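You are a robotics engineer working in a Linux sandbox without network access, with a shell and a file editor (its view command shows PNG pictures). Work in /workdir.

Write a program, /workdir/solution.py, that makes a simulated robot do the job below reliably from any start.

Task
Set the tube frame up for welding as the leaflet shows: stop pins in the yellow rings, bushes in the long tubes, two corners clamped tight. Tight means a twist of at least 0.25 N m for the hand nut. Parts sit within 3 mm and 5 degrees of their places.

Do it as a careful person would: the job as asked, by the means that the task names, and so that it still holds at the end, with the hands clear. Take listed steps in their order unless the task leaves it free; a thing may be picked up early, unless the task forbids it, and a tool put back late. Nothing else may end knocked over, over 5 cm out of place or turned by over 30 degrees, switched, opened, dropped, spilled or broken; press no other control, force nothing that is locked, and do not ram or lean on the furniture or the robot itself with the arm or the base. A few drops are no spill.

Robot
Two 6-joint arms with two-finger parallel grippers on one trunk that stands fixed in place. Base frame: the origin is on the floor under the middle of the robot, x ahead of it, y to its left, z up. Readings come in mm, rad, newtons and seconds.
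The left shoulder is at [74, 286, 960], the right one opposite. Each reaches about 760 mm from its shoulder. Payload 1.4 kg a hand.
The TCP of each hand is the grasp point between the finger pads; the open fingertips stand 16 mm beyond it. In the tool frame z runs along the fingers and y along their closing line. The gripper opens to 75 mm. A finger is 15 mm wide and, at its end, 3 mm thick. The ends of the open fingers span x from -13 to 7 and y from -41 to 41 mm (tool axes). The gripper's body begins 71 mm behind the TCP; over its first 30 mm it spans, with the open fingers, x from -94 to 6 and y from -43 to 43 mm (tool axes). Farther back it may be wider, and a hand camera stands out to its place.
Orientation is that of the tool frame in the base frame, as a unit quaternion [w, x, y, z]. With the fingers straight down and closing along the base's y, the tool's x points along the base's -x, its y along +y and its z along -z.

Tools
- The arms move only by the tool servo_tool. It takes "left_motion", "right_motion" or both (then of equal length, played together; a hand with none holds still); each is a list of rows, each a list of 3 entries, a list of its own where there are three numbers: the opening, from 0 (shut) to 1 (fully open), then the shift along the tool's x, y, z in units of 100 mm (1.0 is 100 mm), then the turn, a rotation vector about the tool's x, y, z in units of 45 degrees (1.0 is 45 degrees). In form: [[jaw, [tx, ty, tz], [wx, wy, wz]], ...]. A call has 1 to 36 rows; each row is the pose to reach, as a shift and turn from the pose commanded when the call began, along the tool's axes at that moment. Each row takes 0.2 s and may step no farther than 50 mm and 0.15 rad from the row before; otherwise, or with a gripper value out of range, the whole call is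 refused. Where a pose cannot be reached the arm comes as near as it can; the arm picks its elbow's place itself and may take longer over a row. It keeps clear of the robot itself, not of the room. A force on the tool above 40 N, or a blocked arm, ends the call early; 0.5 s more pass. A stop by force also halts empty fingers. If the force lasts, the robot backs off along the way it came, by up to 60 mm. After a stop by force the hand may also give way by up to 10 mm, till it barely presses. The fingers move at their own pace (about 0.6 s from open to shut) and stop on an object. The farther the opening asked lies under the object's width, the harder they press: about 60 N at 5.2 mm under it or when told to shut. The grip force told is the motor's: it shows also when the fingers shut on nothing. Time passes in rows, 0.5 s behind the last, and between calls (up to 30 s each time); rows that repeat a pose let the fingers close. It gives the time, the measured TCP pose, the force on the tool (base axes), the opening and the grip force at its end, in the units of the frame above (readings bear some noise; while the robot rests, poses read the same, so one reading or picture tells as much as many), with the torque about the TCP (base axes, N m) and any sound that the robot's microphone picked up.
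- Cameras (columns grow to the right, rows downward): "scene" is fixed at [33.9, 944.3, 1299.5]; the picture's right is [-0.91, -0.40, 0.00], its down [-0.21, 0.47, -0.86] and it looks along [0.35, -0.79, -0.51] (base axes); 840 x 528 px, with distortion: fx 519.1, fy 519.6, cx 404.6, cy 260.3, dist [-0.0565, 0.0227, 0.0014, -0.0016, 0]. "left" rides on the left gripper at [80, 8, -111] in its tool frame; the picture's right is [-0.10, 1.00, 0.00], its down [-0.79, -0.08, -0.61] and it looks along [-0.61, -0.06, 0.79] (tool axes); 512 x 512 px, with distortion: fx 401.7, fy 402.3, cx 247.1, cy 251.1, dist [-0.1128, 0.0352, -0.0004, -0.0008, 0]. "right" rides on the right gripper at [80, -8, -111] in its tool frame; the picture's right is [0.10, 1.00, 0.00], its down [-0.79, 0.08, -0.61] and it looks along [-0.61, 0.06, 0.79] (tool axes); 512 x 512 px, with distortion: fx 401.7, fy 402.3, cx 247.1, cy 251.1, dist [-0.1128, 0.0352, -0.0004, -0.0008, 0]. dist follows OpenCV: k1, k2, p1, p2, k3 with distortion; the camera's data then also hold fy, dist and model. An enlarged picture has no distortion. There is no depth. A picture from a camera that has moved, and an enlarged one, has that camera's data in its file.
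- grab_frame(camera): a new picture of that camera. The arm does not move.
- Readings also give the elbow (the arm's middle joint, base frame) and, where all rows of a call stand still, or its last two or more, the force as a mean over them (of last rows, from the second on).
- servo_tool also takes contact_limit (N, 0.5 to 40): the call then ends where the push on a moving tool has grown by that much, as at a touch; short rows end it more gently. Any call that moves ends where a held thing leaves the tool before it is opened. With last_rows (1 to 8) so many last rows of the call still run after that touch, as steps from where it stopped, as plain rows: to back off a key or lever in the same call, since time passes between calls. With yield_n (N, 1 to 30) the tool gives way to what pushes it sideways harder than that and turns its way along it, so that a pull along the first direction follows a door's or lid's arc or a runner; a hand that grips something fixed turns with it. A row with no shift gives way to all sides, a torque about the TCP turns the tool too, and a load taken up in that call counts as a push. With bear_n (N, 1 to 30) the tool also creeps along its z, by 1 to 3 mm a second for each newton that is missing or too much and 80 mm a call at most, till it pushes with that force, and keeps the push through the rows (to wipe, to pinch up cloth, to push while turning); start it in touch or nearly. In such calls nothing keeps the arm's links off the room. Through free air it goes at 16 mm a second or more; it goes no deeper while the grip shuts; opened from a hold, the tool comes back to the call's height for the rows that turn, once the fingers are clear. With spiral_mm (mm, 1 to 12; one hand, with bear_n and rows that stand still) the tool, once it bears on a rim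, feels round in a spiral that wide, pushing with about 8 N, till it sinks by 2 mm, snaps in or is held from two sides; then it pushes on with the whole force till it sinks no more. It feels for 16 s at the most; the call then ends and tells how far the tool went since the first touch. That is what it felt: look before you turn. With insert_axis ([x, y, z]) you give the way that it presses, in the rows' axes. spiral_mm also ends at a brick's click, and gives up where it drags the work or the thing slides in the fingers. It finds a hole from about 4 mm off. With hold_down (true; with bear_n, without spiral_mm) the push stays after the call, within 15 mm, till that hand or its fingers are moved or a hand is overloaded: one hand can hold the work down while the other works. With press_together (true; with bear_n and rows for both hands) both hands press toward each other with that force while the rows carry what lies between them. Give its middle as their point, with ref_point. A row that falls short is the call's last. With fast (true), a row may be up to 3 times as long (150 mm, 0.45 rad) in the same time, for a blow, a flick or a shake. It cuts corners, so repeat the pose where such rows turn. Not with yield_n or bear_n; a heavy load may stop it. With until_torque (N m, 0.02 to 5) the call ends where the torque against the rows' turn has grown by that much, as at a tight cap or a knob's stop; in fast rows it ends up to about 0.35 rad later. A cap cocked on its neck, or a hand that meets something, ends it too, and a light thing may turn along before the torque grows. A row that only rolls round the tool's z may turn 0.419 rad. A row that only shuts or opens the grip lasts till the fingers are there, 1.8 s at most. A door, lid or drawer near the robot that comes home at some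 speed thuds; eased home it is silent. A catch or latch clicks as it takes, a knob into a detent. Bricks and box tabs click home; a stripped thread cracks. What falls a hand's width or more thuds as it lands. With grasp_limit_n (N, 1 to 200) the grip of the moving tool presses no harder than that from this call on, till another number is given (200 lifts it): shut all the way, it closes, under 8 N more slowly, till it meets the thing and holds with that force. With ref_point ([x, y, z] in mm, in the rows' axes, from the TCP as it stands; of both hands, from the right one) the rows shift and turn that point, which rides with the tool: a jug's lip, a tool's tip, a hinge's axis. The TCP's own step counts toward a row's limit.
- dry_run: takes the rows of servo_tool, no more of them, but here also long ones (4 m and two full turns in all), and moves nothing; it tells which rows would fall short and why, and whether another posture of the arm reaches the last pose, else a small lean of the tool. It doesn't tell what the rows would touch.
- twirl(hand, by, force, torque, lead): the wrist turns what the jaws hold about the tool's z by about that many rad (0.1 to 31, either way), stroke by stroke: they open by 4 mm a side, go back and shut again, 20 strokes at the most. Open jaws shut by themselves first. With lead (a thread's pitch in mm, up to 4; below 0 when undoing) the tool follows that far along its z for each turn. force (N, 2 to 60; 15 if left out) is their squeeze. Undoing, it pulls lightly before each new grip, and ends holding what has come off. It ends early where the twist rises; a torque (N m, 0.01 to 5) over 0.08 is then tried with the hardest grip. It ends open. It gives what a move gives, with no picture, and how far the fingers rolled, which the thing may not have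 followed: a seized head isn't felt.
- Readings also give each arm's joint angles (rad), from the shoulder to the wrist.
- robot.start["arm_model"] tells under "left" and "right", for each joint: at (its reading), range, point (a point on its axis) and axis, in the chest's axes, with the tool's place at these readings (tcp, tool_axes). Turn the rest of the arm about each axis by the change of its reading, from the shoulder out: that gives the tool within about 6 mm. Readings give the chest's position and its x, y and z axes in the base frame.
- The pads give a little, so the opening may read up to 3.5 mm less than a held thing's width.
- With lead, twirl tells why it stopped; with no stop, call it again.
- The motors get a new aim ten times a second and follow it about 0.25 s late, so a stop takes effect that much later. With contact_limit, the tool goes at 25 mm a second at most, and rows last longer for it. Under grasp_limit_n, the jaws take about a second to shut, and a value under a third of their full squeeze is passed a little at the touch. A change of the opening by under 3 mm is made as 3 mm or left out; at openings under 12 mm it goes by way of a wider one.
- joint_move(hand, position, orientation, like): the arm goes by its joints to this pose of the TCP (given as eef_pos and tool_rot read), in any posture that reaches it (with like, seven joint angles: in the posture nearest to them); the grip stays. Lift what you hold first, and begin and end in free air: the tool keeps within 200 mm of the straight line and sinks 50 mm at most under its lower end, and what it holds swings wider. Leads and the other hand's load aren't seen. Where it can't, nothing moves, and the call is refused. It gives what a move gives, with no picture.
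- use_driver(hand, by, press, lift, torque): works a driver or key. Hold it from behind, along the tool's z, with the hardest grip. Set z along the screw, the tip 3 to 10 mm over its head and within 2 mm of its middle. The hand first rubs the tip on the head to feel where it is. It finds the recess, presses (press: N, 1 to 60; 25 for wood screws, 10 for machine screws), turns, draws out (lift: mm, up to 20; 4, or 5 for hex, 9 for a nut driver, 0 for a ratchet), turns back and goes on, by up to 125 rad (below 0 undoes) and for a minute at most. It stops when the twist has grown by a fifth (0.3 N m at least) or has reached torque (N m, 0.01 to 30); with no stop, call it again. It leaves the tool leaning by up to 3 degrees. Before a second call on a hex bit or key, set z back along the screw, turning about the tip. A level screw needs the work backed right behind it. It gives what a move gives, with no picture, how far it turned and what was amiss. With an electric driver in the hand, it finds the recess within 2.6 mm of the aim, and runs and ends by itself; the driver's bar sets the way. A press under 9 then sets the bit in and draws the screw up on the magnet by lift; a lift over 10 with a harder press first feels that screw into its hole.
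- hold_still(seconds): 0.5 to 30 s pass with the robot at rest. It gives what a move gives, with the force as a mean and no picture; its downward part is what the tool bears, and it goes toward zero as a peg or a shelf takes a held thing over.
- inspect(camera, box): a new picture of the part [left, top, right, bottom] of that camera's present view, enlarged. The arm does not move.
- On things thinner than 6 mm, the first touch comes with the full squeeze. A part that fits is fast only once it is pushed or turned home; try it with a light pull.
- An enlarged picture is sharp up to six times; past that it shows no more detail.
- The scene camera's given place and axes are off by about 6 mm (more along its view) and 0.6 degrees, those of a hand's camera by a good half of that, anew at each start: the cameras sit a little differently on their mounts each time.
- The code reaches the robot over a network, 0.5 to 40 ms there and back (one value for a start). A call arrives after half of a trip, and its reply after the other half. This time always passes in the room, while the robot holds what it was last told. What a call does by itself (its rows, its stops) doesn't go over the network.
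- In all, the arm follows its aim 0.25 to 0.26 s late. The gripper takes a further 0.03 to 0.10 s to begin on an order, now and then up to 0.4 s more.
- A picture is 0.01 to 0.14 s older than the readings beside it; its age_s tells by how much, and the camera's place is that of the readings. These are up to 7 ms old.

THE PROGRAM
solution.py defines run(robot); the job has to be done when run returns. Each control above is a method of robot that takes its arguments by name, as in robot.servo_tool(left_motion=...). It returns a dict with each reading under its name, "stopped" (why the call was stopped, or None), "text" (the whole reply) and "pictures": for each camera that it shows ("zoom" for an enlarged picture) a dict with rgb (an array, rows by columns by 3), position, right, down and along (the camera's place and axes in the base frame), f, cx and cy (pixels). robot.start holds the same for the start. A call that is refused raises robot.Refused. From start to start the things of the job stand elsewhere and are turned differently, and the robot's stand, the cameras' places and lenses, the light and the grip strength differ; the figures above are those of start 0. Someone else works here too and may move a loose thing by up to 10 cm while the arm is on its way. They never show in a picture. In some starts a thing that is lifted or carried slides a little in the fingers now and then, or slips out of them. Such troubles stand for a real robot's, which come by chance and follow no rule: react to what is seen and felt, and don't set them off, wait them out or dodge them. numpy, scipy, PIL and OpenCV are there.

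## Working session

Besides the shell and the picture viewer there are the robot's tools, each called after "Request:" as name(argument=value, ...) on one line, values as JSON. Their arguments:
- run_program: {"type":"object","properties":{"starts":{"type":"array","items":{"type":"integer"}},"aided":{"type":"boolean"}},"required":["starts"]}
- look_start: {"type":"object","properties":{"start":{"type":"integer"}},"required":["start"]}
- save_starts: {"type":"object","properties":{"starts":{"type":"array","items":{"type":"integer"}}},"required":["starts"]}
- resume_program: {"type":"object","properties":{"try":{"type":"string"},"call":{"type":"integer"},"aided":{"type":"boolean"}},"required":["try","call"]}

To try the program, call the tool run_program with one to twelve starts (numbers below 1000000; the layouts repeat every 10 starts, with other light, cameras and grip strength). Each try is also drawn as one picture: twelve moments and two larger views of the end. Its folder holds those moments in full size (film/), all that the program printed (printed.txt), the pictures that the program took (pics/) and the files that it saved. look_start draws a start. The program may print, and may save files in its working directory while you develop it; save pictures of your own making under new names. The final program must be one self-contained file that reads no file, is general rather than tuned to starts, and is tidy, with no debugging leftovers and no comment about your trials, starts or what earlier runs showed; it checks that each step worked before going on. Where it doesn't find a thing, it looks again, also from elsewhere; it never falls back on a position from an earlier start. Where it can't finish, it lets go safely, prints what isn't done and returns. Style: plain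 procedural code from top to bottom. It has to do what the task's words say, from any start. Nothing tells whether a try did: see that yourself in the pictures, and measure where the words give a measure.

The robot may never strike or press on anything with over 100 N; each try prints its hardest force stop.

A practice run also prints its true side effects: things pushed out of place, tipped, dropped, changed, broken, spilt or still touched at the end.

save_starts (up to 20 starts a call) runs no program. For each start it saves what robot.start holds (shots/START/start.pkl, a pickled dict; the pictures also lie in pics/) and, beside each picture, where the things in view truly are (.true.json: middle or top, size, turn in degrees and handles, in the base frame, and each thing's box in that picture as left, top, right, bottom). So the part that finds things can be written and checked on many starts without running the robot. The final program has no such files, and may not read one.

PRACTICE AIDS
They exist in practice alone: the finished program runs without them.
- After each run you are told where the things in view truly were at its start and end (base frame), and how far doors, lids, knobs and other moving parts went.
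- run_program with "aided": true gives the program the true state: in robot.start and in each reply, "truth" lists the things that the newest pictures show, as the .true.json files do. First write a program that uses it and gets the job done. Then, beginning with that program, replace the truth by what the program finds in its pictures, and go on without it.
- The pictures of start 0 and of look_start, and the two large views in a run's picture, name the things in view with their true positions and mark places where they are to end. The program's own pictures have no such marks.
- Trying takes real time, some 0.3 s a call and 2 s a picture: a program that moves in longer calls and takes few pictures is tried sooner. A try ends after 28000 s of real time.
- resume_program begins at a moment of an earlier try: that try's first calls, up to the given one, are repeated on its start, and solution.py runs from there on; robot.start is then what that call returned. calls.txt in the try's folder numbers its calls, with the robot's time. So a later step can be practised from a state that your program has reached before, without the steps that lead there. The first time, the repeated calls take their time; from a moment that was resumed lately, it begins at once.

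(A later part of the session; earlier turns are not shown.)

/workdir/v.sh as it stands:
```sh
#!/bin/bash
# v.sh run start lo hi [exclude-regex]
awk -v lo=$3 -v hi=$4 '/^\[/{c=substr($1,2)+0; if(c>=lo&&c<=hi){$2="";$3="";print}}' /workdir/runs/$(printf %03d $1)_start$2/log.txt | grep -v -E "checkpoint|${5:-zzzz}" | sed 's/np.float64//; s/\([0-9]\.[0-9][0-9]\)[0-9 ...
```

```bash
cd /workdir; cat src/p6*.py src/p8*.py; cat dbg.py
```

```text
# ---------------------------------------------------------------- choosing grasps

# Width between the fingers, height of the fingertips in the part's frame, and places along the part.
GRIPS = {'pin': (24, 2.0, [0]), 'bush': (24, 6.5, [0]), 'washer': (26, -3.0, [0]), 'nut': (38.5, -7.0, [0]),
         'bar': (22, -4.5, [0, 15, -15, 32, -32]), 'short tube': (25, -8.5, [0, 15, -15, 30, -30]),
         'long tube': (25, -8.5, [0, 15, -15, 30, -30, 50, -50])}
# From roomy to tight: how far each finger opens, the margin kept round it, and the cost.
ROOMS = [(8, 7, 0.0), (5, 4, 0.5), (3, 2, 2.0)]
BODY = np.vstack([box(np.linspace(-95, 8, 7), np.linspace(-43, 43, 6), (-70, -93)),
                  box((30, 55), (-12, 12), (-118,)), box((79, 103), (-20, 0, 20), (-113, -137))]
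                 + [circle(32, z, 8) - 44 * X for z in (-120, -150, -180)])


def finger_points(width, gap):
    rows = []
    for z in (16, 12, 8, 1, -6, -14, -23, -32, -43, -55, -68):
        back, thick = (np.interp(-z, -FINGER[:, 0], FINGER[:, column]) for column in (1, 2))
        sides = np.outer([1, -1], [width / 2 + 1, width / 2 + gap + thick]).ravel()
        rows.append(box(np.linspace(back, 7, int((7 - back) / 13) + 2), sides, (z,)))
    return np.vstack(rows)


def span_of(kind):
    """For long parts, the distance from the middle at which a wrong turn is reckoned."""
    return 0.45 * radius_of(kind) if radius_of(kind) > 40 else 0


def part_points(kind):
    """Points all over the part's surface."""
    corners = np.vstack(SHAPES[kind]['solids'])
    if len(corners) > 8:
        return corners[::4]
    return np.linspace(corners[corners[:, 0] > 0], corners[corners[:, 0] > 0] * [-1, 1, 1], 25).reshape(-1, 3)


def widen(heights, margin):
    return cv2.dilate(heights, cv2.getStructuringElement(cv2.MORPH_ELLIPSE, (2 * margin + 1,) * 2))


def overlap(heights, tools, points, margins):
    """How far each tool pose has to rise for the points to keep their margins above the heights."""
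    points = carry(tools, points)
    return (height_at(heights, points) + margins - points[..., 2]).max(-1)


def surroundings(without=()):
    heights = height_map(STATE['things'], without)
    return {margin: widen(heights, margin) for margin in (0, 2, 4, 7, 12)}


def room_for(tools, width, maps):
    """For each tool pose the first of ROOMS that the hand has there, or their number for none."""
    rooms = np.full(len(tools), len(ROOMS))
    for index, (gap, margin, _) in list(enumerate(ROOMS))[::-1]:
        tried = np.flatnonzero(rooms == index + 1)
        fingers = finger_points(width, gap)
        clear = overlap(maps[margin], tools[tried], fingers, 1 + (16 - fingers[:, 2]) * margin / 100) < 0
        clear &= overlap(maps[12 if margin > 2 else 7], tools[tried], BODY, 2 + margin) < 0
        rooms[tried[clear]] = index
    return rooms


def grasps_of(kind):
    """Tool poses in the part's frame, and what each costs."""
    _, lowest, places = GRIPS[kind]
    leans = np.r_[-180:-145:10, -145:-30:5, -30:35:10, 35:57:3, 60:125:10, 125:150:5, 150:180:10]
    leans = leans if 'shank' in SHAPES[kind] else leans[abs(leans) < 60]
    pad = np.array([-2 if kind == 'nut' else 0, 0, 10])
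    tips = np.array([(7, 0, 16), (-5, 0, 16), (-13, 0, 9), (-20, 0, 1)]) - pad
    grasps, costs = [], []
    for yaw, place, lean in itertools.product([0, np.pi][:1 + ('tube' in kind)], places, leans * DEG):
        slope = np.clip(lean, -0.8, 0.8)
        depth = (tips @ [np.sin(slope), 0, np.cos(slope)]).max()
        grasps.append(downward([place, 0, lowest + depth], yaw, lean) @ shift(-pad))
        costs.append((place / 30) ** 2 + 0.3 * ('shank' in SHAPES[kind] and lean < 0.1))
    return np.array(grasps), np.array(costs)


def stances(kind, T, may_roll=True):
    """Poses in which the part may be taken from T or left there, and what each costs."""
    period = SHAPES[kind]['period']
    if period < 180:
        return T @ spin(Z, np.arange(0, 360, 10) * DEG), np.zeros(36)
    rolls = np.array([0, 6, -6, 12, -12, 18, -18, 24, -24][:9 if may_roll else 1])
    edges = -np.c_[0 * rolls, np.sign(rolls) * GRIPS[kind][0] / 2, 0 * rolls + SHAPES[kind]['rests'][0][1]]
    rolled = shift(edges) @ spin(X, rolls * DEG) @ shift(-edges)
    poses = (T @ spin(Z, np.arange(0, 360, period) * DEG))[:, None] @ rolled
    return poses.reshape(-1, 4, 4), np.tile(abs(rolls) / 7, len(poses))


def strokes_from(free):
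    """For poses at steps of 10 degrees round a circle: how many degrees the hand can turn on clockwise from each."""
    return 10 * np.cumprod([np.roll(free, steps, 0) for steps in range(20)], 0)[1:].sum(0)


def chances(kind, poses, costs, grasps, maps):
    """For each hand and grasp: the least cost of holding the part in one of the poses, that pose and the room."""
    tools = poses[:, None] @ grasps
    costs = costs[:, None] + (np.arccos(np.clip(-tools[..., 2, 2], -1, 1)) / (40 * DEG)) ** 2
    if 'shank' in SHAPES[kind] and abs(poses[0, 2, 2]) < 0.5:
        costs = costs + (tools[..., 2, 1] / 0.25) ** 2
    tried = costs < 7
    totals, rooms = np.full((2,) + costs.shape, np.inf), np.full(costs.shape, len(ROOMS))
    for total, hand in zip(totals, SIDE):
        total[tried] = costs[tried] + np.maximum(strain(hand, tools[tried]), strain(hand, shift(45 * Z) @ tools[tried]))
    tried = np.isfinite(totals).any(0)
    rooms[tried] = room_for(tools[tried], GRIPS[kind][0], maps)
    totals += np.array([cost for _, _, cost in ROOMS] + [np.inf])[rooms]
    if kind == 'nut' and poses[0, 2, 3] > STUD_TOP:
        strokes = np.array([strokes_from(np.isfinite(total)) for total in totals])
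        totals += np.where(strokes < 90, np.inf, (170 - strokes).clip(0) / 30)
    best = totals.argmin(1)
    return totals.min(1), poses[best], rooms[best, np.arange(len(grasps))]


def resting_places(thing, maps):
    """Free places where the part can be put down on its way: plain holes, the plate's top and the table."""
    kind, shape, places = thing['kind'], SHAPES[thing['kind']], []
    rests, flat = shape['rests'][:1], -widen(-maps[0], 4)
    if 'shank' in shape:
        places = [shift(hole + (rests[0][1] - shape['shank']) * Z) for hole in GRID[~RINGED]
                  if height_at(maps[12], hole + circle(12, 0, 8)).max() < 1]
        rests = [] if thing['T'][2, 2] > 0.9 else shape['rests'][1:2]
    for (roll, middle), x, y in itertools.product(rests, range(-175, 176, 50), range(-475, 476, 50)):
        support = height_at(maps[0], np.array([x, y]))
        if support in (TABLE, 0) and cv2.pointPolygonTest(STATE['table'], (x, y), True) > 0:
            for yaw in np.arange(0, shape['period'] or 360 * (roll > 0), 30) if radius_of(kind) > 40 or roll else [0]:
                T = shift([x, y, support + middle]) @ spin(Z, yaw * DEG) @ spin(X, roll * DEG)
                points = carry(T, part_points(kind))
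                if height_at(maps[12], points).max() <= support <= height_at(flat, points).min():
                    places.append(T)
    return places


def ways_to_take(kind, T, grasps, maps):
    """Like chances, for a part that lies at T. A nut's lobes have to face the pads in pairs."""
    poses, costs = stances(kind, T)
    if kind == 'nut':
        costs = costs + np.array([0, 1.5, np.inf, np.inf, np.inf, 1.5] * 6)
    return chances(kind, poses, 1.5 * costs, grasps, maps)


def plan_move(thing, goals, thorough):
    """The first move on the cheapest way of the part to one of the goals, or None. After setbacks the costs are
    shaken, so that another grasp gets its turn."""
    kind, maps = thing['kind'], surroundings([thing])
    grasps, grasp_costs = grasps_of(kind)
    take, taken, take_rooms = ways_to_take(kind, thing['T'], grasps, maps)
    take = take + grasp_costs + STATE['dice'].uniform(0, max(STATE['setbacks'] - 1, 0), take.shape)
    places = list(goals)
    options = [chances(kind, *stances(kind, T), grasps, maps) for T in places]
    leave = np.array([option[0] for option in options])
    if thorough and np.isfinite(take).any() and (take + leave).min() > 3.5:
        places += resting_places(thing, maps)
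        options += [chances(kind, *stances(kind, T, False), grasps, maps) for T in places[len(goals):]]
        at = np.array([option[0] for option in options])
        leave = np.concatenate([leave, np.inf + at[len(goals):]])
        for _ in range(3):
            onward = 2.5 + (at + grasp_costs + leave.min(0)).min((1, 2))
            leave[len(goals):] = (at + onward[:, None, None])[len(goals):]
    detours = np.array([length(T[:3, 3] - thing['T'][:3, 3]) / 2000 for T in places])
    totals = take + leave + detours[:, None, None]
    place, side, grasp = np.unravel_index(totals.argmin(), totals.shape)
    if not np.isfinite(totals.min()):
        return None
    _, left, leave_rooms = options[place]
    return dict(thing=thing, cost=totals.min(), take=take[side, grasp], hand=list(SIDE)[side], grasp=grasps[grasp],
                final=place < len(goals), place=places[place], taken=taken[side, grasp], left=left[side, grasp],
                gaps=[ROOMS[rooms[side, grasp]][0] for rooms in (take_rooms, leave_rooms)])


def slanted(angles):
    """Tool turns for rows of bearing, lean and roll."""
    return spin(Z, angles[..., 0]) @ spin(Y, np.pi - angles[..., 1]) @ spin(Z, angles[..., 2])


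def lowest_points(turns):
    """The point of the shut fingertips that touches a level top."""
    tips = np.vstack([box((back, 7), (-thick, thick), (z,)) for z, back, thick in FINGER[:3]])
    weights = np.exp(-carry(turns, tips)[..., 2])
    return weights @ tips / weights.sum(-1, keepdims=True)


def touch_costs(hand, tools, maps):
    costs = strain(hand, tools)
    tried = np.isfinite(costs)
    blocked = np.maximum(overlap(maps[4], tools[tried], finger_points(0, 0), 1), overlap(maps[7], tools[tried], BODY, 8))
    costs[tried] += np.where(blocked > 0, np.inf, 0)
    return costs


def drawn(T, touch, way):
    """The poses of a part that is drawn along the way by a point on its top: off its middle, it trails like a cart.
    Also the angle by which that point is off the lead."""
    shares, arm = np.linspace(8 / length(way), 1, 12), (touch - T[:3, 3]) * [1, 1, 0]
    angle = np.arctan2(np.cross(way, arm)[2], way @ arm) * (length(arm) > 20)
    turned = 2 * np.arctan(np.tan(angle / 2) * np.exp(-shares * length(way) / (1.7 * length(arm) + 1))) - angle
    return shift(touch + np.outer(shares, way)) @ spin(Z, turned) @ shift(-touch) @ T, abs(angle)


def plan_drag(thing):
    """How to draw a part that cannot be grasped, with the fingertips pressed on it, to a better place; or None.
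    The hand may come more upright on the way, as far as the reach allows."""
    kind, T, maps, plans = thing['kind'], thing['T'], surroundings([thing]), []
    grasps, grasp_costs = grasps_of(kind)
    angles = box(range(0, 360, 10), range(0, 66, 5), range(-120, 121, 15)) * DEG
    points = lowest_points(slanted(angles))
    rolls, shares = 'shank' in SHAPES[kind] and abs(T[2, 2]) < 0.5, np.linspace(0, 1, 4)[:, None, None]
    for along, hand in itertools.product({0, 1.7 * span_of(kind), -1.7 * span_of(kind)}, SIDE):
        touch = np.r_[carry(T, [(along, 0, 9 * rolls)])[0, :2], np.vstack(solids_of(thing))[:, 2].max()]
        tools = shift(touch) @ slanted(angles) @ shift(-points)
        costs = angles ** 2 @ [0, 1.6, 0.3] + touch_costs(hand, tools, maps) + strain(hand, shift(35 * Z) @ tools)
        some = np.repeat(np.argsort(costs)[:min(60, np.isfinite(costs).sum())], 2)
        rising = np.resize([0, 0.3 * DEG], len(some))
        for angle, distance in itertools.product(range(0, 360, 10), (25, 45, 65, 85, 110, 140)[:len(some)]):
            way = distance * spin(Z, angle * DEG)[:3, 0]
            poses, backwards = drawn(T, touch, way)
            end, swept = poses[-1, :3, 3], height_at(maps[0], carry(poses, part_points(kind)))
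            if np.ptp(swept) > 2 or backwards > 2 or cv2.pointPolygonTest(STATE['table'], end[:2], True) < -25:
                continue
            strokes = shift(touch + shares * way) @ slanted(angles[some] - shares * np.outer(rising * distance, Y)) \
                @ shift(-points[some])
            totals = costs[some] + touch_costs(hand, strokes[1:], maps).mean(0) + 0.2 * (rising > 0)
            if np.isfinite(totals.min()):
                far = length((end - arm_base(hand, STATE[hand]['errors'])[:3, 3])[:2])
                ease = (ways_to_take(kind, poses[-1], grasps, maps)[0] + grasp_costs).min()
                cost = totals.min() + min(ease, 9 + abs(far - 430) / 25) + distance / 70 + 0.5 * (along != 0) \
                    + 3 * rolls * length(np.cross(T[:3, 2], unit(way))) + STATE['dice'].uniform(0, STATE['setbacks'])
                best = totals.argmin()
                plans.append(dict(thing=thing, cost=cost, hand=hand, stroke=strokes[:, best], way=way,
                                  point=points[some[best]]))
                plans[-1].update(ease=ease, along=along, end=poses[-1], tool=strokes[0, best])  # DBG
    return min(plans, key=lambda plan: plan['cost'], default=None)


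# ---------------------------------------------------------------- looking about

PARTS = {'rack': 1, 'long tube': 2, 'short tube': 2, 'bar': 2, 'nut': 2, 'bush': 2, 'washer': 2, 'pin': 8}


def snap(hand):
    arm = STATE[hand]
    picture = STATE['robot'].grab_frame(camera=hand)['pictures'][hand]
    view = make_view(hand, picture, arm['read'], drive(hand), arm['width'])
    log_view(view)  # DBG
    return view


def look(hand):
    """A new view, set right by the plate where that shows. With an empty hand it also refines the arm's errors."""
    view = snap(hand)
    before = view['camera']  # DBG
    sighting = sight_plate(view, view['camera'], 0.7)
    if sighting: say('sight', step_of(mount(hand) @ inverse(before) @ view['camera'] @ inverse(mount(hand))) / [1, 1, 1, DEG, DEG, DEG])  # DBG
    if sighting and not STATE[hand]['held']:
        STATE[hand]['sightings'].append(sighting)
        calibrate(hand)
    return view


def lookouts(hand, clearance):
    """Many tool poses from which the hand may take a picture."""
    low, high = [-1.5, 170, -170, -0.6, -0.5, -1.7], [1.5, 680, 130, 1.0, 0.5, 1.7]
    bearing, radius, height, pitch, side, roll = np.random.default_rng(0).uniform(low, high, (9000, 6)).T
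    tools = arm_base(hand, STATE[hand]['errors']) @ spin(Z, bearing) @ shift(np.c_[radius, 0 * radius, height]) \
        @ spin(Y, np.pi - pitch) @ spin(X, side) @ spin(Z, roll)
    places = carry(inverse(STATE['floor']), tools[:, :3, 3])
    apart = length(places[:, :2] + [-60, 300 * SIDE[hand]])
    tools = tools[(strain(hand, tools) < 0.1) & (places[:, 0] > 230) & (apart > 340)]
    heights = widen(height_map(STATE['things']), 30).clip(TALLEST - 10)
    return tools[overlap(heights, tools, np.vstack([BODY, finger_points(0, 0)[::4]]), clearance) < 0]


def visibility(hand, tools, spots, heights, sharp):
    """From 0 to 1, how well the camera at each tool pose shows each spot; nearer than sharp is no better."""
    cameras = (tools @ mount(hand)).astype(np.float32)
    seen = carry(inverse(cameras), spots)
    across, down = (seen[..., k] / np.maximum(seen[..., 2], 1) for k in (0, 1))
    inside = (abs(across) < 0.56) & (down > -0.56) & (down < np.minimum(0.4, abs(across) * 1.2 - 0.22))
    rays = (cameras[:, None, :3, 3] - spots) / length(seen)[..., None]
    for distance in (22, 35, 55, 85, 130, 190):
        inside &= height_at(heights, spots + distance * rays) < spots[:, 2] + distance * rays[..., 2]
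    return inside * np.clip(rays[..., 2] / 0.5 - 0.6, 0, 1) * np.minimum(1, sharp / length(seen)) ** 2


def look_over(spots, count, sharp=330, without=()):
    """Take views that together show the spots best, unlike the views taken lately for the same end."""
    heights = height_map(STATE['things'], without)
    poses = {hand: lookouts(hand, 30) for hand in SIDE}
    worth = np.vstack([visibility(hand, some, spots, heights, sharp) for hand in SIDE
                       for some in np.array_split(poses[hand], 20)])
    options = [(hand, T) for hand in SIDE for T in poses[hand]]
    eyes = np.array([(T @ mount(hand))[:3, 3] for hand, T in options])
    ease = np.array([0.8 if STATE[hand]['parked'] and count < 4 else 1.0 for hand, _ in options])
    need, chosen = np.ones(len(spots)), []
    for _ in range(count):
        fresh = np.clip(length(eyes[:, None] - STATE['eyes'][-count - 3:]).min(1) / 90, 0.3, 1)
        best = np.argmax(worth @ need * ease * fresh)
        need *= 1 - 0.7 * worth[best]
        STATE['eyes'].append(eyes[best])
        chosen.append((options[best][0], joints_for(*options[best])))
    views = []
    for hand, q in sorted(chosen, key=lambda one: (STATE[one[0]]['parked'], one[0], -one[1][0] * SIDE[one[0]])):
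        travel(hand, q, 0)
        views.append(look(hand))
    return views


def find_plate():
    """Find the plate and each arm's errors against it."""
    for hand in SIDE:
        jump(hand, polar(hand, 55, 270, 1000, 3))
    views = []
    for hand in SIDE:
        for pose in ((-15, 380, 1060, 28), (-48, 380, 1060, 28), (-35, 280, 1010, 3)):
            travel(hand, polar(hand, *pose), 0)
            views.append(snap(hand))
    middle = rough_plate(views)
    if middle is None:
        raise RuntimeError('the plate was not found')
    STATE['floor'] = shift(-middle) @ STATE['floor']
    STATE['things'] = [part('leaflet', shift([130, y, TABLE])) for y in (-120, 120)]
    for hand in list(SIDE)[::-1]:
        tools = lookouts(hand, 55)
        worth = visibility(hand, tools, GRID, height_map([]), 260).sum(1)
        q = joints_for(hand, tools[worth > 0.45 * worth.max()])
        own = [view for view in views if view['hand'] == hand]
        for _ in range(3):
            chosen = [view['q'] for view in own]
            for _ in range(7):
                chosen.append(q[length(q[:, None] - chosen).min(1).argmax()])
            for pose in sorted(chosen[len(own):], key=lambda pose: pose[5]):
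                travel(hand, pose, 0)
                own.append(snap(hand))
            STATE[hand].update(errors=ERROR_MEAN.copy(), sightings=[])
            if learn_errors(hand, own):
                break
        else:
            raise RuntimeError(f'the {hand} camera could not measure the plate')
        say(hand, len(STATE[hand]['sightings']), calibrate(hand), STATE[hand]['errors'][0] / DEG, STATE[hand]['errors'][4, :3])  # DBG
        views = [view for view in views if view['hand'] != hand] + own
    STATE['things'] = find_leaflet(views) or STATE['things']
    return views


def table_spots(step):
    spots = box(np.arange(-220, 360, step), np.arange(-590, 591, step), (TABLE + 24,))
    spots[:, 2] = height_at(height_map(STATE['things']), spots) + 24
    return spots[spots[:, 2] < 55]


def missing(kind):
    return PARTS[kind] - sum(thing['kind'] == kind for thing in STATE['things'])


def search(kinds, views, near=np.zeros(3), within=np.inf):
    """Find the missing parts of these kinds in the views, looking closer at doubtful finds and taking more views."""
    spots = table_spots(min(36, within / 6))
    spots = spots[length(spots[:, :2] - near[:2]) < within]
    for attempt, sure in enumerate((0.8, 0.78, 0.7)):
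        doubtful = [thing for kind in kinds if missing(kind)
                    for thing in discover(views, kind, missing(kind), near, within, sure)[:missing(kind) + 1]]
        if attempt == 2 or not any(missing(kind) for kind in kinds):
            break
        for thing in doubtful:
            views += look_over(thing['T'][:3, 3] + square(10, 10), 2, 200)
        if attempt or not doubtful:
            views += look_over(spots, 8 if within > 200 else 3, 260)


def forget(thing):
    STATE['things'] = [other for other in STATE['things'] if other is not thing]


def review(sought, within):
    """Look over the region round the sought part's last place for it, and for any other that has left its place.
    If that place is its goal, it may well be there after all."""
    near, kinds = sought['T'][:3, 3], set()
    spots = near + square(10, 10)
    if misplacement(sought)[0] > 0.1:
        forget(sought)
        spots, kinds = table_spots(within / 6), {sought['kind']}
    views = look_over(spots[length(spots[:, :2] - near[:2]) < within], 3, 240, [sought])
    for thing in [thing for thing in STATE['things'] if thing['kind'] in GRIPS and not thing['placed']]:
        kind, T, heights = thing['kind'], thing['T'], height_map(STATE['things'], [thing])
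        close = [view for view in views if length(view['camera'][:3, 3] - T[:3, 3]) < 380
                 and match(view, kind, T, heights)[1] > 0.5]
        if close and locate(close, kind, [(0, T)], 6, heights)[0] < 0.42:
            say('GONE', kind, T[:3, 3])  # DBG
            forget(thing)
            kinds.add(kind)
    search([kind for kind in PARTS if kind in kinds], views, near, within + 60 * (len(kinds) > 1))
    say('REVIEWED', len(views), {kind: missing(kind) for kind in kinds}, [(t['kind'], round(t['score'], 2), t['T'][:3, 3].round(), t['T'][:3, 2].round(2)) for t in STATE['things'][-1:]])  # DBG


def take_stock():
    STATE.update(floor=shift([0, 0, -770]), things=[])
    for hand in SIDE:
        STATE[hand].update(errors=ERROR_MEAN.copy(), sightings=[])
    views = find_plate()
    views += look_over(table_spots(36), 16)
    search(list(PARTS), views)
    places = [thing['T'][:2, 3] for thing in STATE['things']] + list(GRID[:, :2])
    STATE['table'] = cv2.convexHull(np.float32(places))


# ---- development only
import pickle, time, os, traceback
np.set_printoptions(precision=2, suppress=True, linewidth=200)
LOG = dict(moves=[], views=[], calls=0, t=0, pics=0)
def say(*a):
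    with open('log.txt', 'a') as f: print('[%d %.0fs %s]' % (LOG['calls'], LOG['t'], time.strftime('%M:%S')), *[round(float(x), 2) if isinstance(x, (float, np.floating)) else x for x in a], file=f)
def log_move(hand, commands, reply):
    a = STATE[hand]
    LOG['moves'].append(dict(hand=hand, call=LOG['calls'], before=a['command'], commands=commands, read=a['read'], held=a['held'] and a['held']['kind'], force=reply[hand + '_wrist_force'], torque=reply[hand + '_ft_torque'], width=a['width'], jaw=a['jaw'], stopped=reply['stopped'], t=reply['t']))
    if reply['stopped'] or 'short' in reply['text'] or 'heard' in reply['text'] or 'sound' in reply['text']: say('REPLY', ' | '.join(l for l in reply['text'].split('\n') if not l.startswith(('left_', 'right_', 'chest', 't:')))[:400])
def log_view(view):
    view['call'] = LOG['calls']; LOG['views'].append(view)
    if len(LOG['views']) > 2: LOG['views'][-3] = light(LOG['views'][-3])
def light(view):
    return {k: v for k, v in view.items() if k not in ('rgb', 'frame', 'free')}
def checkpoint(tag):
    S = {k: v for k, v in STATE.items() if k not in ('robot', 'views')}
    pickle.dump(S, open('state_%04d.pkl' % LOG['calls'], 'wb')); say('checkpoint', tag)
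    flush()
def flush():
    pickle.dump(dict(moves=LOG['moves'], views=[light(v) for v in LOG['views']]), open('log.pkl', 'wb'))
def off(hand, tool, point=10 * Z):
    T = tool_now(hand); d = carry(T, [point])[0] - carry(tool, [point])[0]
    x = tool[:3, 1] * [1, 1, 0]; x /= length(x)
    return np.r_[d @ np.cross(x, Z), d @ x, d[2], step_of(inverse(tool) @ T)[3:] / DEG]
def describe(m):
    f = lambda T: '%d/%d' % (np.degrees(np.arccos(-(T @ m['grasp'])[2, 2])) * -np.sign((T @ m['grasp'])[2, 0] + 1e-6), np.degrees(np.arcsin((T @ m['grasp'])[2, 1])))
    return '%s %.1f [%s>%s gaps %s]' % (m['hand'], m['cost'], f(m['taken']), f(m['left']), m['gaps'])
def resume(robot, path, calls):
    STATE.update(pickle.load(open(path, 'rb'))); STATE['robot'] = robot; LOG['calls'] = calls; note(robot.start)
T0 = time.time(); CAP = [5400, 1500]
class Counted:
    def __init__(self, robot): self.r = robot; self.start = robot.start; self.Refused = robot.Refused
    def __getattr__(self, name):
        def call(**k):
            if os.path.exists('/workdir/STOP') or os.path.exists('STOP') or time.time() - T0 > CAP[0] or LOG['calls'] > CAP[1]: raise KeyboardInterrupt('cap')
            r = getattr(self.r, name)(**k); LOG['calls'] += 1; LOG['t'] = r.get('t', LOG['t']); LOG['last'] = r
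            return r
        return call
_run = run
def run(robot):
    try: _run(Counted(robot))
    except BaseException: say(traceback.format_exc()); print(traceback.format_exc()[-600:])
    checkpoint('end')
    import resource; say('memory', resource.getrusage(0).ru_maxrss // 1000, 'cpu', time.process_time(), 'real', time.time() - T0)
```

```bash
cd /workdir; for s in 40 41 42 43 44 45 46 47 48 49; do echo "== $s"; ./v.sh 20 $s 0 2000 zzzz 130 | grep -E "MISHAP|DRAG|SEARCH|GONE|Giving|Not done" | head -30; done
```

```text
== 40
[285 MISHAP a pin would not go in
[307 MISHAP the right arm stopped: stopped in row 8 (right hand): the held thing left the tool; the commanded pose is now the meas
[317 GONE bush [ 162.4 -434.33 -23. ]
== 41
[91 MISHAP a pin is not where it should be
[101 MISHAP a pin is not where it should be
[111 MISHAP a pin is not where it should be
[271 DRAG pin [ 16.49 -329.2 -22. ] [-0.94 -0.35 -0. ] right 1.6 0.0 0 [-103.37 -37.62 0. ] [0. 0.]
[284 DRAGGED [ -86.09 -362.14 -22. -69.73 -0.94 -0.35 0. ] [ -86.87 -366.83 -22. -69.47 -0.94 -0.35 -0. ]
[618 MISHAP a washer is not where it should be
== 42
[282 MISHAP a pin would not go in
[390 MISHAP a pin would not go in
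[512 MISHAP a pin would not go in
[632 MISHAP a pin would not go in
[745 MISHAP a pin would not go in
[840 DRAG pin [ 252.92 -454.71 -22. ] [-0.19 -0.98 -0. ] right 22.47 inf 0 [-131.56 -47.88 0. ] [60. 60.]
[856 DRAGGED [ 255.97 -456.81 -22. -9.34 -0.16 -0.99 0. ] [ 121.37 -502.59 -22. -11.03 -0.19 -0.98 -0. ]
[856 DRAG pin [ 255.97 -456.81 -22. ] [-0.16 -0.99 0. ] right 23.28 inf 0 [-131.56 -47.88 0. ] [60. 60.]
[872 DRAGGED [ 246.2 -454.9 -22. -7.3 -0.13 -0.99 -0. ] [ 124.41 -504.69 -22. -9.34 -0.16 -0.99 0. ]
[872 DRAG pin [ 246.2 -454.9 -22. ] [-0.13 -0.99 -0. ] right 23.02 inf 0 [ -4.34 -24.62 0. ] [60. 60.]
[886 DRAGGED [ 235.57 -467.22 -22. -10.14 -0.18 -0.98 0. ] [ 241.86 -479.52 -22. -7.3 -0.13 -0.99 -0. ]
[886 DRAG pin [ 235.57 -467.22 -22. ] [-0.18 -0.98 0. ] right 22.94 inf 0 [-131.56 -47.88 0. ] [55. 55.]
[902 DRAGGED [ 91.83 -507.44 -22. -29.58 -0.49 -0.87 -0. ] [ 104.01 -515.1 -22. -10.14 -0.18 -0.98 0. ]
[1276 DRAG washer [ 263.12 -405.39 -29.5 ] [-0. -0. 1.] right 4.97 1.14 0 [-83.71 14.76 0. ] [55. 29.5]
[1293 DRAGGED [ 258.88 -407.59 -29.5 -0. -0. 0. 1. ] [ 179.41 -390.63 -29.5 0. -0. -0. 1. ]
[1293 DRAG washer [ 258.88 -407.59 -29.5 ] [-0. 0. 1.] right 5.04 1.44 0 [-65. 0. 0.] [60. 40.5]
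[1308 DRAGGED [ 196.22 -406.95 -29.5 -0. -0. -0. 1. ] [ 193.88 -407.59 -29.5 -0. -0. 0. 1. ]
== 43
[311 MISHAP a pin would not go in
[439 MISHAP a pin would not go in
[569 MISHAP a pin would not go in
[694 MISHAP a pin would not go in
[771 SEARCH pin []
[797 DRAG pin [194.39 -95.19 -22. ] [0.67 0.75 0. ] right 9.93 4.9 0 [-24.62 4.34 0. ] [50. 50.]
[841 DRAGGED [-100. 100. 1.5 0. 0. 0. 1. ] [169.77 -90.85 -22. 138.31 0.67 0.75 0. ]
[841 SEARCH pin []
[896 SEARCH pin []
== 44
[105 MISHAP a pin is not where it should be
[317 MISHAP a pin would not go in
[428 MISHAP a pin would not go in
[546 MISHAP a pin would not go in
[664 MISHAP a pin would not go in
== 45
[293 MISHAP a pin would not go in
[418 MISHAP a pin would not go in
[546 MISHAP a pin would not go in
[664 MISHAP a pin would not go in
[783 MISHAP a pin would not go in
[1082 DRAG bush [ 62.05 -201.26 -23. ] [0.21 0.96 0.19] right 13.02 inf 0 [-45. 0. 0.] [0. 0.]
[1098 DRAGGED [ 44.33 -201.17 -23. 179.39 0.01 0.98 0.19] [ 17.05 -201.26 -23. 167.82 0.21 0.96 0.19]
[1098 DRAG bush [ 44.33 -201.17 -23. ] [0.01 0.98 0.19] right 2.86 0.0 0 [-28.93 -34.47 0. ] [0. 0.]
[1112 DRAGGED [ 36.07 -203.96 -23. -175.13 -0.08 0.98 0.19] [ 15.41 -235.64 -23. 179.39 0.01 0.98 0.19]
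[1133 MISHAP the fingers did not get down beside a bush
[1146 MISHAP the fingers did not get down beside a bush
[1159 MISHAP the fingers did not get down beside a bush
[1167 GONE nut [ -17.42 -469.14 -19. ]
== 46
[220 MISHAP a pin is not where it should be
[274 DRAG pin [ 218.39 -357.97 -22. ] [-0.62 0.79 -0. ] right 6.97 1.45 0 [ -47.88 -131.56 0. ] [40. 40.]
[291 DRAGGED [ 165.25 -486.13 -22. -145.39 -0.57 0.82 -0. ] [ 170.5 -489.53 -22. -141.89 -0.62 0.79 -0. ]
[547 DRAG bar [ 181.94 -180.75 -27. ] [-0. 0. 1.] right 5.04 2.89 -39.16 [-44.32 7.81 0. ] [45. 45.]
[565 DRAGGED [ 168.7 -186.2 -27. 67.55 -0. -0. 1. ] [ 162.32 -177.71 -27. 60.31 0. 0. 1. ]
== 47
[111 MISHAP the fingers did not get down beside a pin
[124 MISHAP the fingers did not get down beside a pin
[154 MISHAP the fingers did not get down beside a pin
[505 DRAG bar [ 334.63 -338.78 -27. ] [0. 0. 1.] right 4.71 1.44 39.16 [-85. 0. 0.] [50. 50.]
[521 DRAGGED [ 334.39 -339.68 -27. 77.88 -0. -0. 1. ] [ 287.99 -324.54 -27. 141.86 -0. 0. 1. ]
[521 DRAG bar [ 334.39 -339.68 -27. ] [-0. -0. 1.] right 4.95 1.52 39.16 [-85. 0. 0.] [50. 50.]
[536 DRAGGED [ 334.77 -337.98 -27. 77.73 0. 0. 1. ] [ 288.16 -325.91 -27. 141.23 0. -0. 1. ]
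[536 DRAG bar [ 334.77 -337.98 -27. ] [0. 0. 1.] right 5.34 1.51 39.16 [-85. 0. 0.] [50. 50.]
[554 DRAGGED [ 333.7 -339.31 -27. 77.18 0. -0. 1. ] [ 288.59 -324.28 -27. 141.14 -0. 0. 1. ]
[554 DRAG bar [ 333.7 -339.31 -27. ] [ 0. -0. 1.] right 5.8 0.81 39.16 [-137.87 24.31 0. ] [50. 50.]
[569 DRAGGED [ 335.03 -340.11 -27. 76.11 0. -0. 1. ] [ 239.99 -293.41 -27. 154.92 0. 0. 1. ]
[569 DRAG bar [ 335.03 -340.11 -27. ] [ 0. -0. 1.] right 6.96 1.52 39.16 [-131.56 47.88 0. ] [50. 50.]
[576 MISHAP the right arm stopped: stopped in row 25 (right hand): the force on the tool passed its limit at 40 N (the readings ar
[585 DRAG bar [ 336.06 -339.15 -27. ] [0. 0. 1.] right 6.73 1.26 39.16 [-85. 0. 0.] [50. 50.]
[600 DRAGGED [ 336.64 -340. -27. 73.96 0. -0. 1. ] [ 291.18 -327.26 -27. 138.8 -0. 0. 1. ]
[600 DRAG bar [ 336.64 -340. -27. ] [ 0. -0. 1.] right 5.24 1.3 39.16 [-85. 0. 0.] [55. 29.5]
[602 MISHAP a bar is not where it should be
[610 DRAG bar [ 336.75 -338.98 -27. ] [0. 0. 1.] right 5.73 0.81 39.16 [-137.87 24.31 0. ] [50. 50.]
[625 DRAGGED [ 336.15 -338.42 -27. 73.31 0. 0. 1. ] [ 245.08 -294.27 -27. 153.98 -0. 0. 1. ]
[625 DRAG bar [ 336.15 -338.42 -27. ] [0. 0. 1.] right 6.62 1.7 39.16 [-108.33 19.1 0. ] [50. 50.]
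[639 DRAGGED [ 337.18 -338.97 -27. 73.61 -0. -0. 1. ] [ 271.19 -304.21 -27. 145.1 -0. 0. 1. ]
[639 DRAG bar [ 337.18 -338.97 -27. ] [-0. -0. 1.] right 6.58 1.33 39.16 [-85. 0. 0.] [55. 29.5]
[641 MISHAP a bar is not where it should be
== 48
[158 MISHAP a pin is not where it should be
[288 MISHAP a pin would not go in
[417 MISHAP a pin would not go in
[918 DRAG washer [ 302.92 -296.84 -29.5 ] [-0. 0. 1.] right 4.64 0.77 0 [-108.33 -19.1 0. ] [60. 27.]
[933 DRAGGED [ 192.99 -314.06 -29.5 -0. -0. -0. 1. ] [ 194.59 -315.94 -29.5 0. -0. 0. 1. ]
[1004 MISHAP a nut is not on its stud
== 49
[94 MISHAP a pin is not where it should be
[110 MISHAP the right arm stopped: stopped in row 7 (right hand): the held thing left the tool; the commanded pose is now the meas
[266 MISHAP a pin is not where it should be
[274 GONE nut [ 250.63 -228. -19. ]
[279 MISHAP a pin is not where it should be
[374 DRAG pin [-105.66 -284.82 -22. ] [-0.83 -0.55 -0. ] right 1.14 0.3 0 [38.97 22.5 0. ] [0. 0.]
[391 GONE nut [ -85.8 -319.23 11. ]
[404 DRAGGED [ -71.73 -265.07 -22. -56.62 -0.84 -0.55 -0. ] [ -66.69 -262.32 -22. -56.31 -0.83 -0.55 -0. ]
[766 SEARCH nut []
[793 DRAG nut [ 248.71 -228.61 -19. ] [0. 0. 1.] right 5.06 1.32 0 [-61.08 -22.23 0. ] [60. 60.]
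[808 DRAGGED [ 221.86 -238.4 -19. 7.04 -0. -0. 1. ] [ 187.63 -250.84 -19. 11.7 0. 0. 1. ]
[808 DRAG nut [ 221.86 -238.4 -19. ] [-0. -0. 1.] right 3.54 1.22 0 [-44.32 7.81 0. ] [50. 50.]
[824 DRAGGED [ 225.42 -234.49 -19. 57.01 -0. -0. 1. ] [ 177.54 -230.59 -19. 7.04 -0. -0. 1. ]
[824 DRAG nut [ 225.42 -234.49 -19. ] [-0. -0. 1.] right 4.25 1.38 0 [-29.07 -79.87 0. ] [50. 50.]
[838 DRAGGED [ 211.8 -244.14 -19. 36.14 -0. 0. 1. ] [ 196.35 -314.36 -19. 57.01 -0. -0. 1. ]
[838 DRAG nut [ 211.8 -244.14 -19. ] [-0. 0. 1.] right 4.84 1.46 0 [-49.79 41.78 0. ] [50. 50.]
[870 DRAGGED [ 197.28 -268.41 -19. 47.08 -0. 0. 1. ] [ 162. -202.36 -19. 36.14 -0. 0. 1. ]
[996 MISHAP a nut is not on its stud
[1000 MISHAP a nut is not on its stud
[1004 MISHAP a nut is not on its stud
[1008 MISHAP a nut is not on its stud
[1012 MISHAP a nut is not on its stud
[1016 MISHAP a nut is not on its stud
[1020 MISHAP a nut is not on its stud
[1024 MISHAP a nut is not on its stud
[1028 MISHAP a nut is not on its stud
[1032 MISHAP a nut is not on its stud
[1036 MISHAP a nut is not on its stud
[1040 MISHAP a nut is not on its stud
```

```bash
cd /workdir; ./v.sh 20 42 160 400 'trim|sight' 170 | head -120
```

```text
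[161 dip [1.52 0.11 4.51] [ 0.25 -0.14 -7.4 0.01 0.56 0.36] [ 0.13 0.29 0.17 -0.5 0.37 0.07]
[162 pushed [ 0.45 -0.15 -0.17 0.01 0.58 0.35] [ 0.12 0.38 0.57 -1.11 0.37 0.06]
[165 PUT pin 1.01 [ 0. -0. -0.] [ 0.7 0.44 -0.57]
[165 MOVE pin [ -47.85 -436.73 -13.5 ] [ 100. -100.] right 2.1 [37/0>38/0 gaps [8, 8]]
[167 seen pin 1.04 [-0. 0. -0.] [-1.4 -4.58 -0.01]
[170 closed 22.7 [ 1.03 -1.05 -1.46 0.41 0.07 0.25]
[173 grip 1.06 1.06 [ 0.29 -0.02 0.24 -0.02]
[178 dip [0.47 0.36 3.3 ] [ 0.58 -0.55 -4.58 0.21 0.03 0.29] [ 0.15 0.54 -0.15 -0.42 0.12 0.05]
[179 pushed [ 0.77 -0.45 -1.17 0.16 -0.15 0.4 ] [ 0.14 -0.28 1.16 -1.17 0.09 -0.01]
[182 PUT pin 1.01 [ 0. -0. -0.] [ 1.52 0.06 -0.84]
[182 MOVE pin [ 170.52 -373.13 -13.5 ] [-50. 150.] right 3.3 [44/0>44/0 gaps [8, 5]]
[184 seen pin 0.98 [-0. -0. -0.] [ 0.42 -3.07 -0.36]
[187 closed 23.0 [-0.34 0.53 0.48 0.75 0.4 -0.3 ]
[190 grip 0.92 0.98 [-0.24 0.08 0.71 -0.06]
[195 dip [ 1. -0.36 2.59] [ 0.84 -0.12 -2.6 0.06 -0.23 -0.25] [ 0.14 0.32 0.11 -0.96 0.25 0.33]
[196 pushed [ 2.17 0.17 16.27 0.13 -0.49 -0.3 ] [ 0.08 0.69 1.26 -2.58 0.16 0.29]
[197 grip 0.96 0.97 [ 0.04 -0.11 -0.02 0.01]
[197 MISS 0 [0.95 2.18] -3.1 news [ 0.07 -0.32 -0.5 ]
[205 dip [ 1.66 -0.21 5.78] [ 0.45 0.78 -1.31 0.3 -0.34 -0.06] [ 0.03 0.42 0.19 -0.73 0.09 0.05]
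[206 pushed [ 2.17 -0.09 16.34 0.38 -0.83 -0.13] [ 0.07 0.67 0.91 -1.99 0.09 0.08]
[207 grip 0.9 0.91 [ 0.04 -0.06 -0.06 -0.01]
[207 MISS 1 [1.07 1.68] -3.32 news [ 0.12 0.06 -0.5 ]
[211 dip [ 2.71 -0.72 8.19] [ 0.02 -0.57 -3.49 0.31 0.13 0.06] [ 0.12 0.68 0.15 -0.76 0.08 0.08]
[212 pushed [ 0.51 -0.13 14.93 0.34 0.15 0.01] [ 0.06 0.69 1.58 -2.99 0. 0.08]
[213 grip 0.86 0.86 [ 0.24 -0. -0.33 -0.02]
[213 MISS 2 [ 0.28 -0.26] -4.99 news [ 0.76 1.38 -0.5 ]
[222 dip [ 2.88 -0.16 8.23] [ 0.85 -0.07 -2.13 0.31 0.06 0.12] [ 0.05 0.37 -0.12 -0.57 0.14 -0. ]
[223 pushed [ 1.8 -1. 16.12 0.49 -0.2 -0. ] [ 0.06 0.79 1.01 -2.33 0.01 0.08]
[224 grip 0.9 0.9 [-0.1 0.04 0.15 0.04]
[224 MISS 3 [0.99 0.26] -4.24 news [-0.05 -0.13 -0.5 ]
[231 dip [ 1.75 -0.21 6.33] [ 2.93 -1.39 1.4 0.17 -1.28 0.02] [ 0.11 0.72 -0.39 -0.4 0.16 -0.03]
[232 pushed [10.68 -2.14 20.63 0.37 -3.23 -0.25] [ 0.07 0.63 1.02 -0.39 0.16 -0.05]
[233 grip 0.9 0.91 [-0.14 -0.07 0.19 0.01]
[233 MISS 4 [ 7.03 10.7 ] -0.05 news [-0.76 -1.45 1.6 ]
[241 dip [ 1.54 -0.33 6.72] [ 0.45 -0.13 -1.34 1.08 -0.41 0.1 ] [ 0.02 0.51 -0.4 -0.56 0.19 -0.11]
[242 pushed [ 2.25 0.52 16.1 0.91 -0.75 -0.16] [-0.02 0.59 1.52 -2.32 0.37 0.05]
[243 grip 0.9 0.89 [-0.08 0.01 0.1 -0.02]
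[243 MISS 5 [1.73 1.06] -3.53 news [ 0.18 0.32 -0.5 ]
[248 dip [ 0.62 -0.54 2.21] [ 1.09 1.18 -2.59 0.64 -0.35 -0.1 ] [-0.11 0.7 0.09 -0.51 -0.03 -0.03]
[249 pushed [ 1.91 -1.1 15.68 0.78 -0.64 -0.45] [-0. 0.98 1.27 -2.34 -0.04 0.35]
[250 grip 0.98 0.96 [ 0.11 0.04 -0.15 0.13]
[250 MISS 6 [1.41 0.21] -4.23 news [ 0.36 0.68 -0.5 ]
[257 dip [ 1.23 -0.69 4.8 ] [-0.33 -0.51 -0.72 0.7 0.41 -0.08] [-0.01 0.91 -0.3 -0.85 -0.06 0.07]
[258 pushed [-0.37 -1.08 17.39 0.71 0.3 -0.07] [ 0.04 1.13 0.88 -2.38 -0.02 0.09]
[259 grip 0.85 0.86 [ 0.04 -0.02 -0.08 0.12]
[259 MISS 7 [2.82 1.88] -2.84 news [-0.47 -0.88 -0.5 ]
[269 dip [ 3.11 -2.11 7.08] [ 3.1 -1.04 0.38 0.85 -0.72 -0.13] [ 0.02 0.85 -0.57 -0.25 0.23 -0.03]
[270 pushed [ 4.86 -1.91 17.54 0.95 -1.3 -0.32] [ 0.04 1.01 0.51 -1.55 0.21 0.09]
[271 grip 0.96 0.98 [-0.03 0.01 0.02 0.17]
[271 MISS 8 [2.5 1.31] -3.04 news [-0.08 -0.15 -0.5 ]
[279 dip [0.85 0.22 1.61] [ 1.32 0.19 -1.58 0.63 -0.26 -0.13] [-0.01 0.86 -0.15 -0.37 0.06 -0.02]
[280 pushed [ 1.78 -1.3 17.08 0.8 -0.43 -0.31] [ 0.05 1.28 0.8 -2.26 -0.04 0.16]
[281 grip 0.94 0.98 [-0.12 -0.04 0.18 0.1 ]
[281 MISS 9 [1.81 0.37] -3.88 news [ 0.33 0.62 -0.5 ]
[282 MISHAP a pin would not go in
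[285 grip 1.04 1.04 [-0.02 0.05 -0. -0.01]
[294 dip [ 3.05 -0.52 7.12] [ -1.91 2.43 -10.22 -1.09 0.95 0.32] [-0.09 0.56 -0.43 -0.8 -0.22 -0.06]
[295 pushed [-1.99 1.32 -0.22 -1.11 0.92 0.45] [ 0.01 0.94 -0.59 -0.65 -0.11 -0.08]
[298 PUT pin 0.98 [ 0. 0. -0.] [-2.78 4.21 -0.19]
[298 MOVE pin [ 170.95 -376.2 -13.5 ] [-50. 150.] right 3.3 [44/0>44/0 gaps [8, 5]]
[300 seen pin 0.96 [0. 0. 0.] [-1.9 4.32 0.1 ]
[303 closed 22.7 [ 0.6 -0.08 -1.64 -1.18 -0.37 0.45]
[306 grip 0.85 0.95 [ 0.75 -0.05 0.38 -0.13]
[311 dip [ 1.81 -1.1 6.01] [ 1.01 -0.52 -3.12 0.32 -0.12 -0.14] [ 0.14 0.68 -0.45 -0.47 0.26 0.18]
[312 pushed [ 1.7 -0.65 15.13 0.31 -0.2 -0.28] [ 0.13 0.87 1.04 -2.69 0.27 0.3 ]
[313 grip 0.91 0.92 [ 0. -0.04 -0.03 -0.07]
[313 MISS 0 [1.24 0.99] -3.64 news [ 0.19 0.17 -0.5 ]
[320 dip [ 2.59 -0.59 7.08] [ 1.88 0.79 -2.08 0.72 -0.94 -0.09] [-0.05 0.91 -0.71 -0.33 0.07 -0.08]
[321 pushed [ 2. -0.02 16. 0.81 -0.8 -0.14] [-0.02 1.06 -0.24 -2.4 -0.02 -0.01]
[322 grip 0.89 0.89 [ 0.07 -0.01 -0.07 0.01]
[322 MISS 1 [1.1 2.02] -3.11 news [-0.15 -0.38 -0.5 ]
[327 dip [ 2.36 -0.78 8.51] [ 0.02 -0.21 -3.9 0.64 0.26 0.08] [ 0.03 0.73 -0.2 -0.69 0.05 -0.02]
[328 pushed [ 0.17 -0.16 14.62 0.64 0.26 0.17] [ 0.03 1.05 0.75 -2.58 0.05 -0.09]
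[329 grip 0.99 1.0 [-0.15 0. 0.2 -0.01]
[329 MISS 2 [0.55 0.09] -4.86 news [ 0.68 1.28 -0.5 ]
[338 dip [ 1.07 -0.7 4.17] [ 0.81 -0.48 -1.8 0.75 0.08 0.17] [ 0.02 0.58 -0.01 -0.41 0.18 -0.12]
[339 pushed [ 2.4 -1.35 15.92 0.81 -0.13 0.04] [ 0.05 0.73 0.8 -2.16 0.17 -0.02]
[340 grip 1.0 1.0 [ 0.17 -0.01 -0.2 -0.01]
[340 MISS 3 [1.54 0.51] -3.82 news [-0.2 -0.4 -0.5]
[345 dip [ 1.53 -0.54 6.23] [ 0.23 -1.45 -1.45 0.4 -0.6 -0.14] [ 0.08 0.75 -0.63 -0.39 0.03 0.12]
[346 pushed [ 0.79 -1.87 16.74 0.51 -0.47 -0. ] [ 0.08 1.04 0.05 -2.49 -0.09 0.01]
[347 grip 0.95 0.96 [ 0.01 -0.03 -0.02 -0. ]
[347 MISS 4 [1.15 1.2 ] -3.34 news [-0.27 -0.52 -0.5 ]
[351 dip [ 2.27 -0.37 8.18] [ 0.89 1.29 -2.19 0.74 0.1 -0.02] [-0.01 0.92 -0.28 -0.46 0.07 0.01]
[352 pushed [ 1.47 0.85 16.14 0.74 -0.08 0.01] [ 0.03 1.15 0.57 -2.3 0.12 -0.01]
[353 grip 0.99 0.99 [ 0.04 0.03 -0.05 -0. ]
[353 MISS 5 [0.8 0.15] -4.27 news [ 0.29 0.57 -0.5 ]
[358 dip [ 2.14 -0.51 6.99] [ 1. 0.24 -1.33 0.7 -0.56 -0.12] [-0.02 0.65 0.04 -0.91 -0.27 0.01]
[359 pushed [ 0.97 0.46 17.03 0.76 -0.56 -0.28] [-0.07 1.51 -0.13 -1.89 -0.37 0.1 ]
[360 grip 0.98 1.0 [-0.01 -0.04 0.02 -0.01]
[360 MISS 6 [0.26 1.32] -3.71 news [-0.13 -0.25 -0.5 ]
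[366 dip [ 2.4 -0.56 6.3 ] [ 4.38 0.14 1.48 0.64 -0.62 -0.17] [-0.05 1.06 -0. -0.21 0.07 0. ]
[367 pushed [10.17 -2.7 20.61 0.89 -1.97 -0.26] [ 0.07 0.78 0.72 -0.96 0.11 0.02]
[368 grip 0.95 0.95 [-0.08 0.03 0.1 -0.01]
[368 MISS 7 [ 9.59 10.74] -0.47 news [-0.55 -1.07 1.6 ]
[377 dip [ 2.09 -0.33 8.23] [ 2.68 0.35 -0.72 1. -0.52 -0.07] [-0.11 0.57 -0.03 -0.63 -0.28 -0.1 ]
[378 pushed [ 5.13 0.25 17.21 1.06 -1.09 -0.19] [-0.14 1.37 -0.22 -1.02 -0.3 -0.09]
[379 grip 0.9 0.9 [ 0.06 -0.01 -0.07 0.01]
[379 MISS 8 [0.69 2.62] -2.8 news [-0.07 -0.13 -0.5 ]
[387 dip [ 1.97 -0.51 6.41] [ 1.57 0.42 -3.19 0.92 0.04 -0.12] [-0.12 0.86 -0.51 -0.22 -0.04 0. ]
[388 pushed [ 1.92 -1.94 15.7 0.99 0.12 0.02] [ 0.05 1.09 0.29 -2.61 0.03 0.03]
[389 grip 0.99 0.99 [-0.09 0.03 0.11 0. ]
[389 MISS 9 [ 1.91 -0.61] -4.67 news [ 0.76 1.46 -0.5 ]
[390 MISHAP a pin would not go in
[393 grip 1.08 1.08 [ 0.04 0.02 -0.05 0.02]
```

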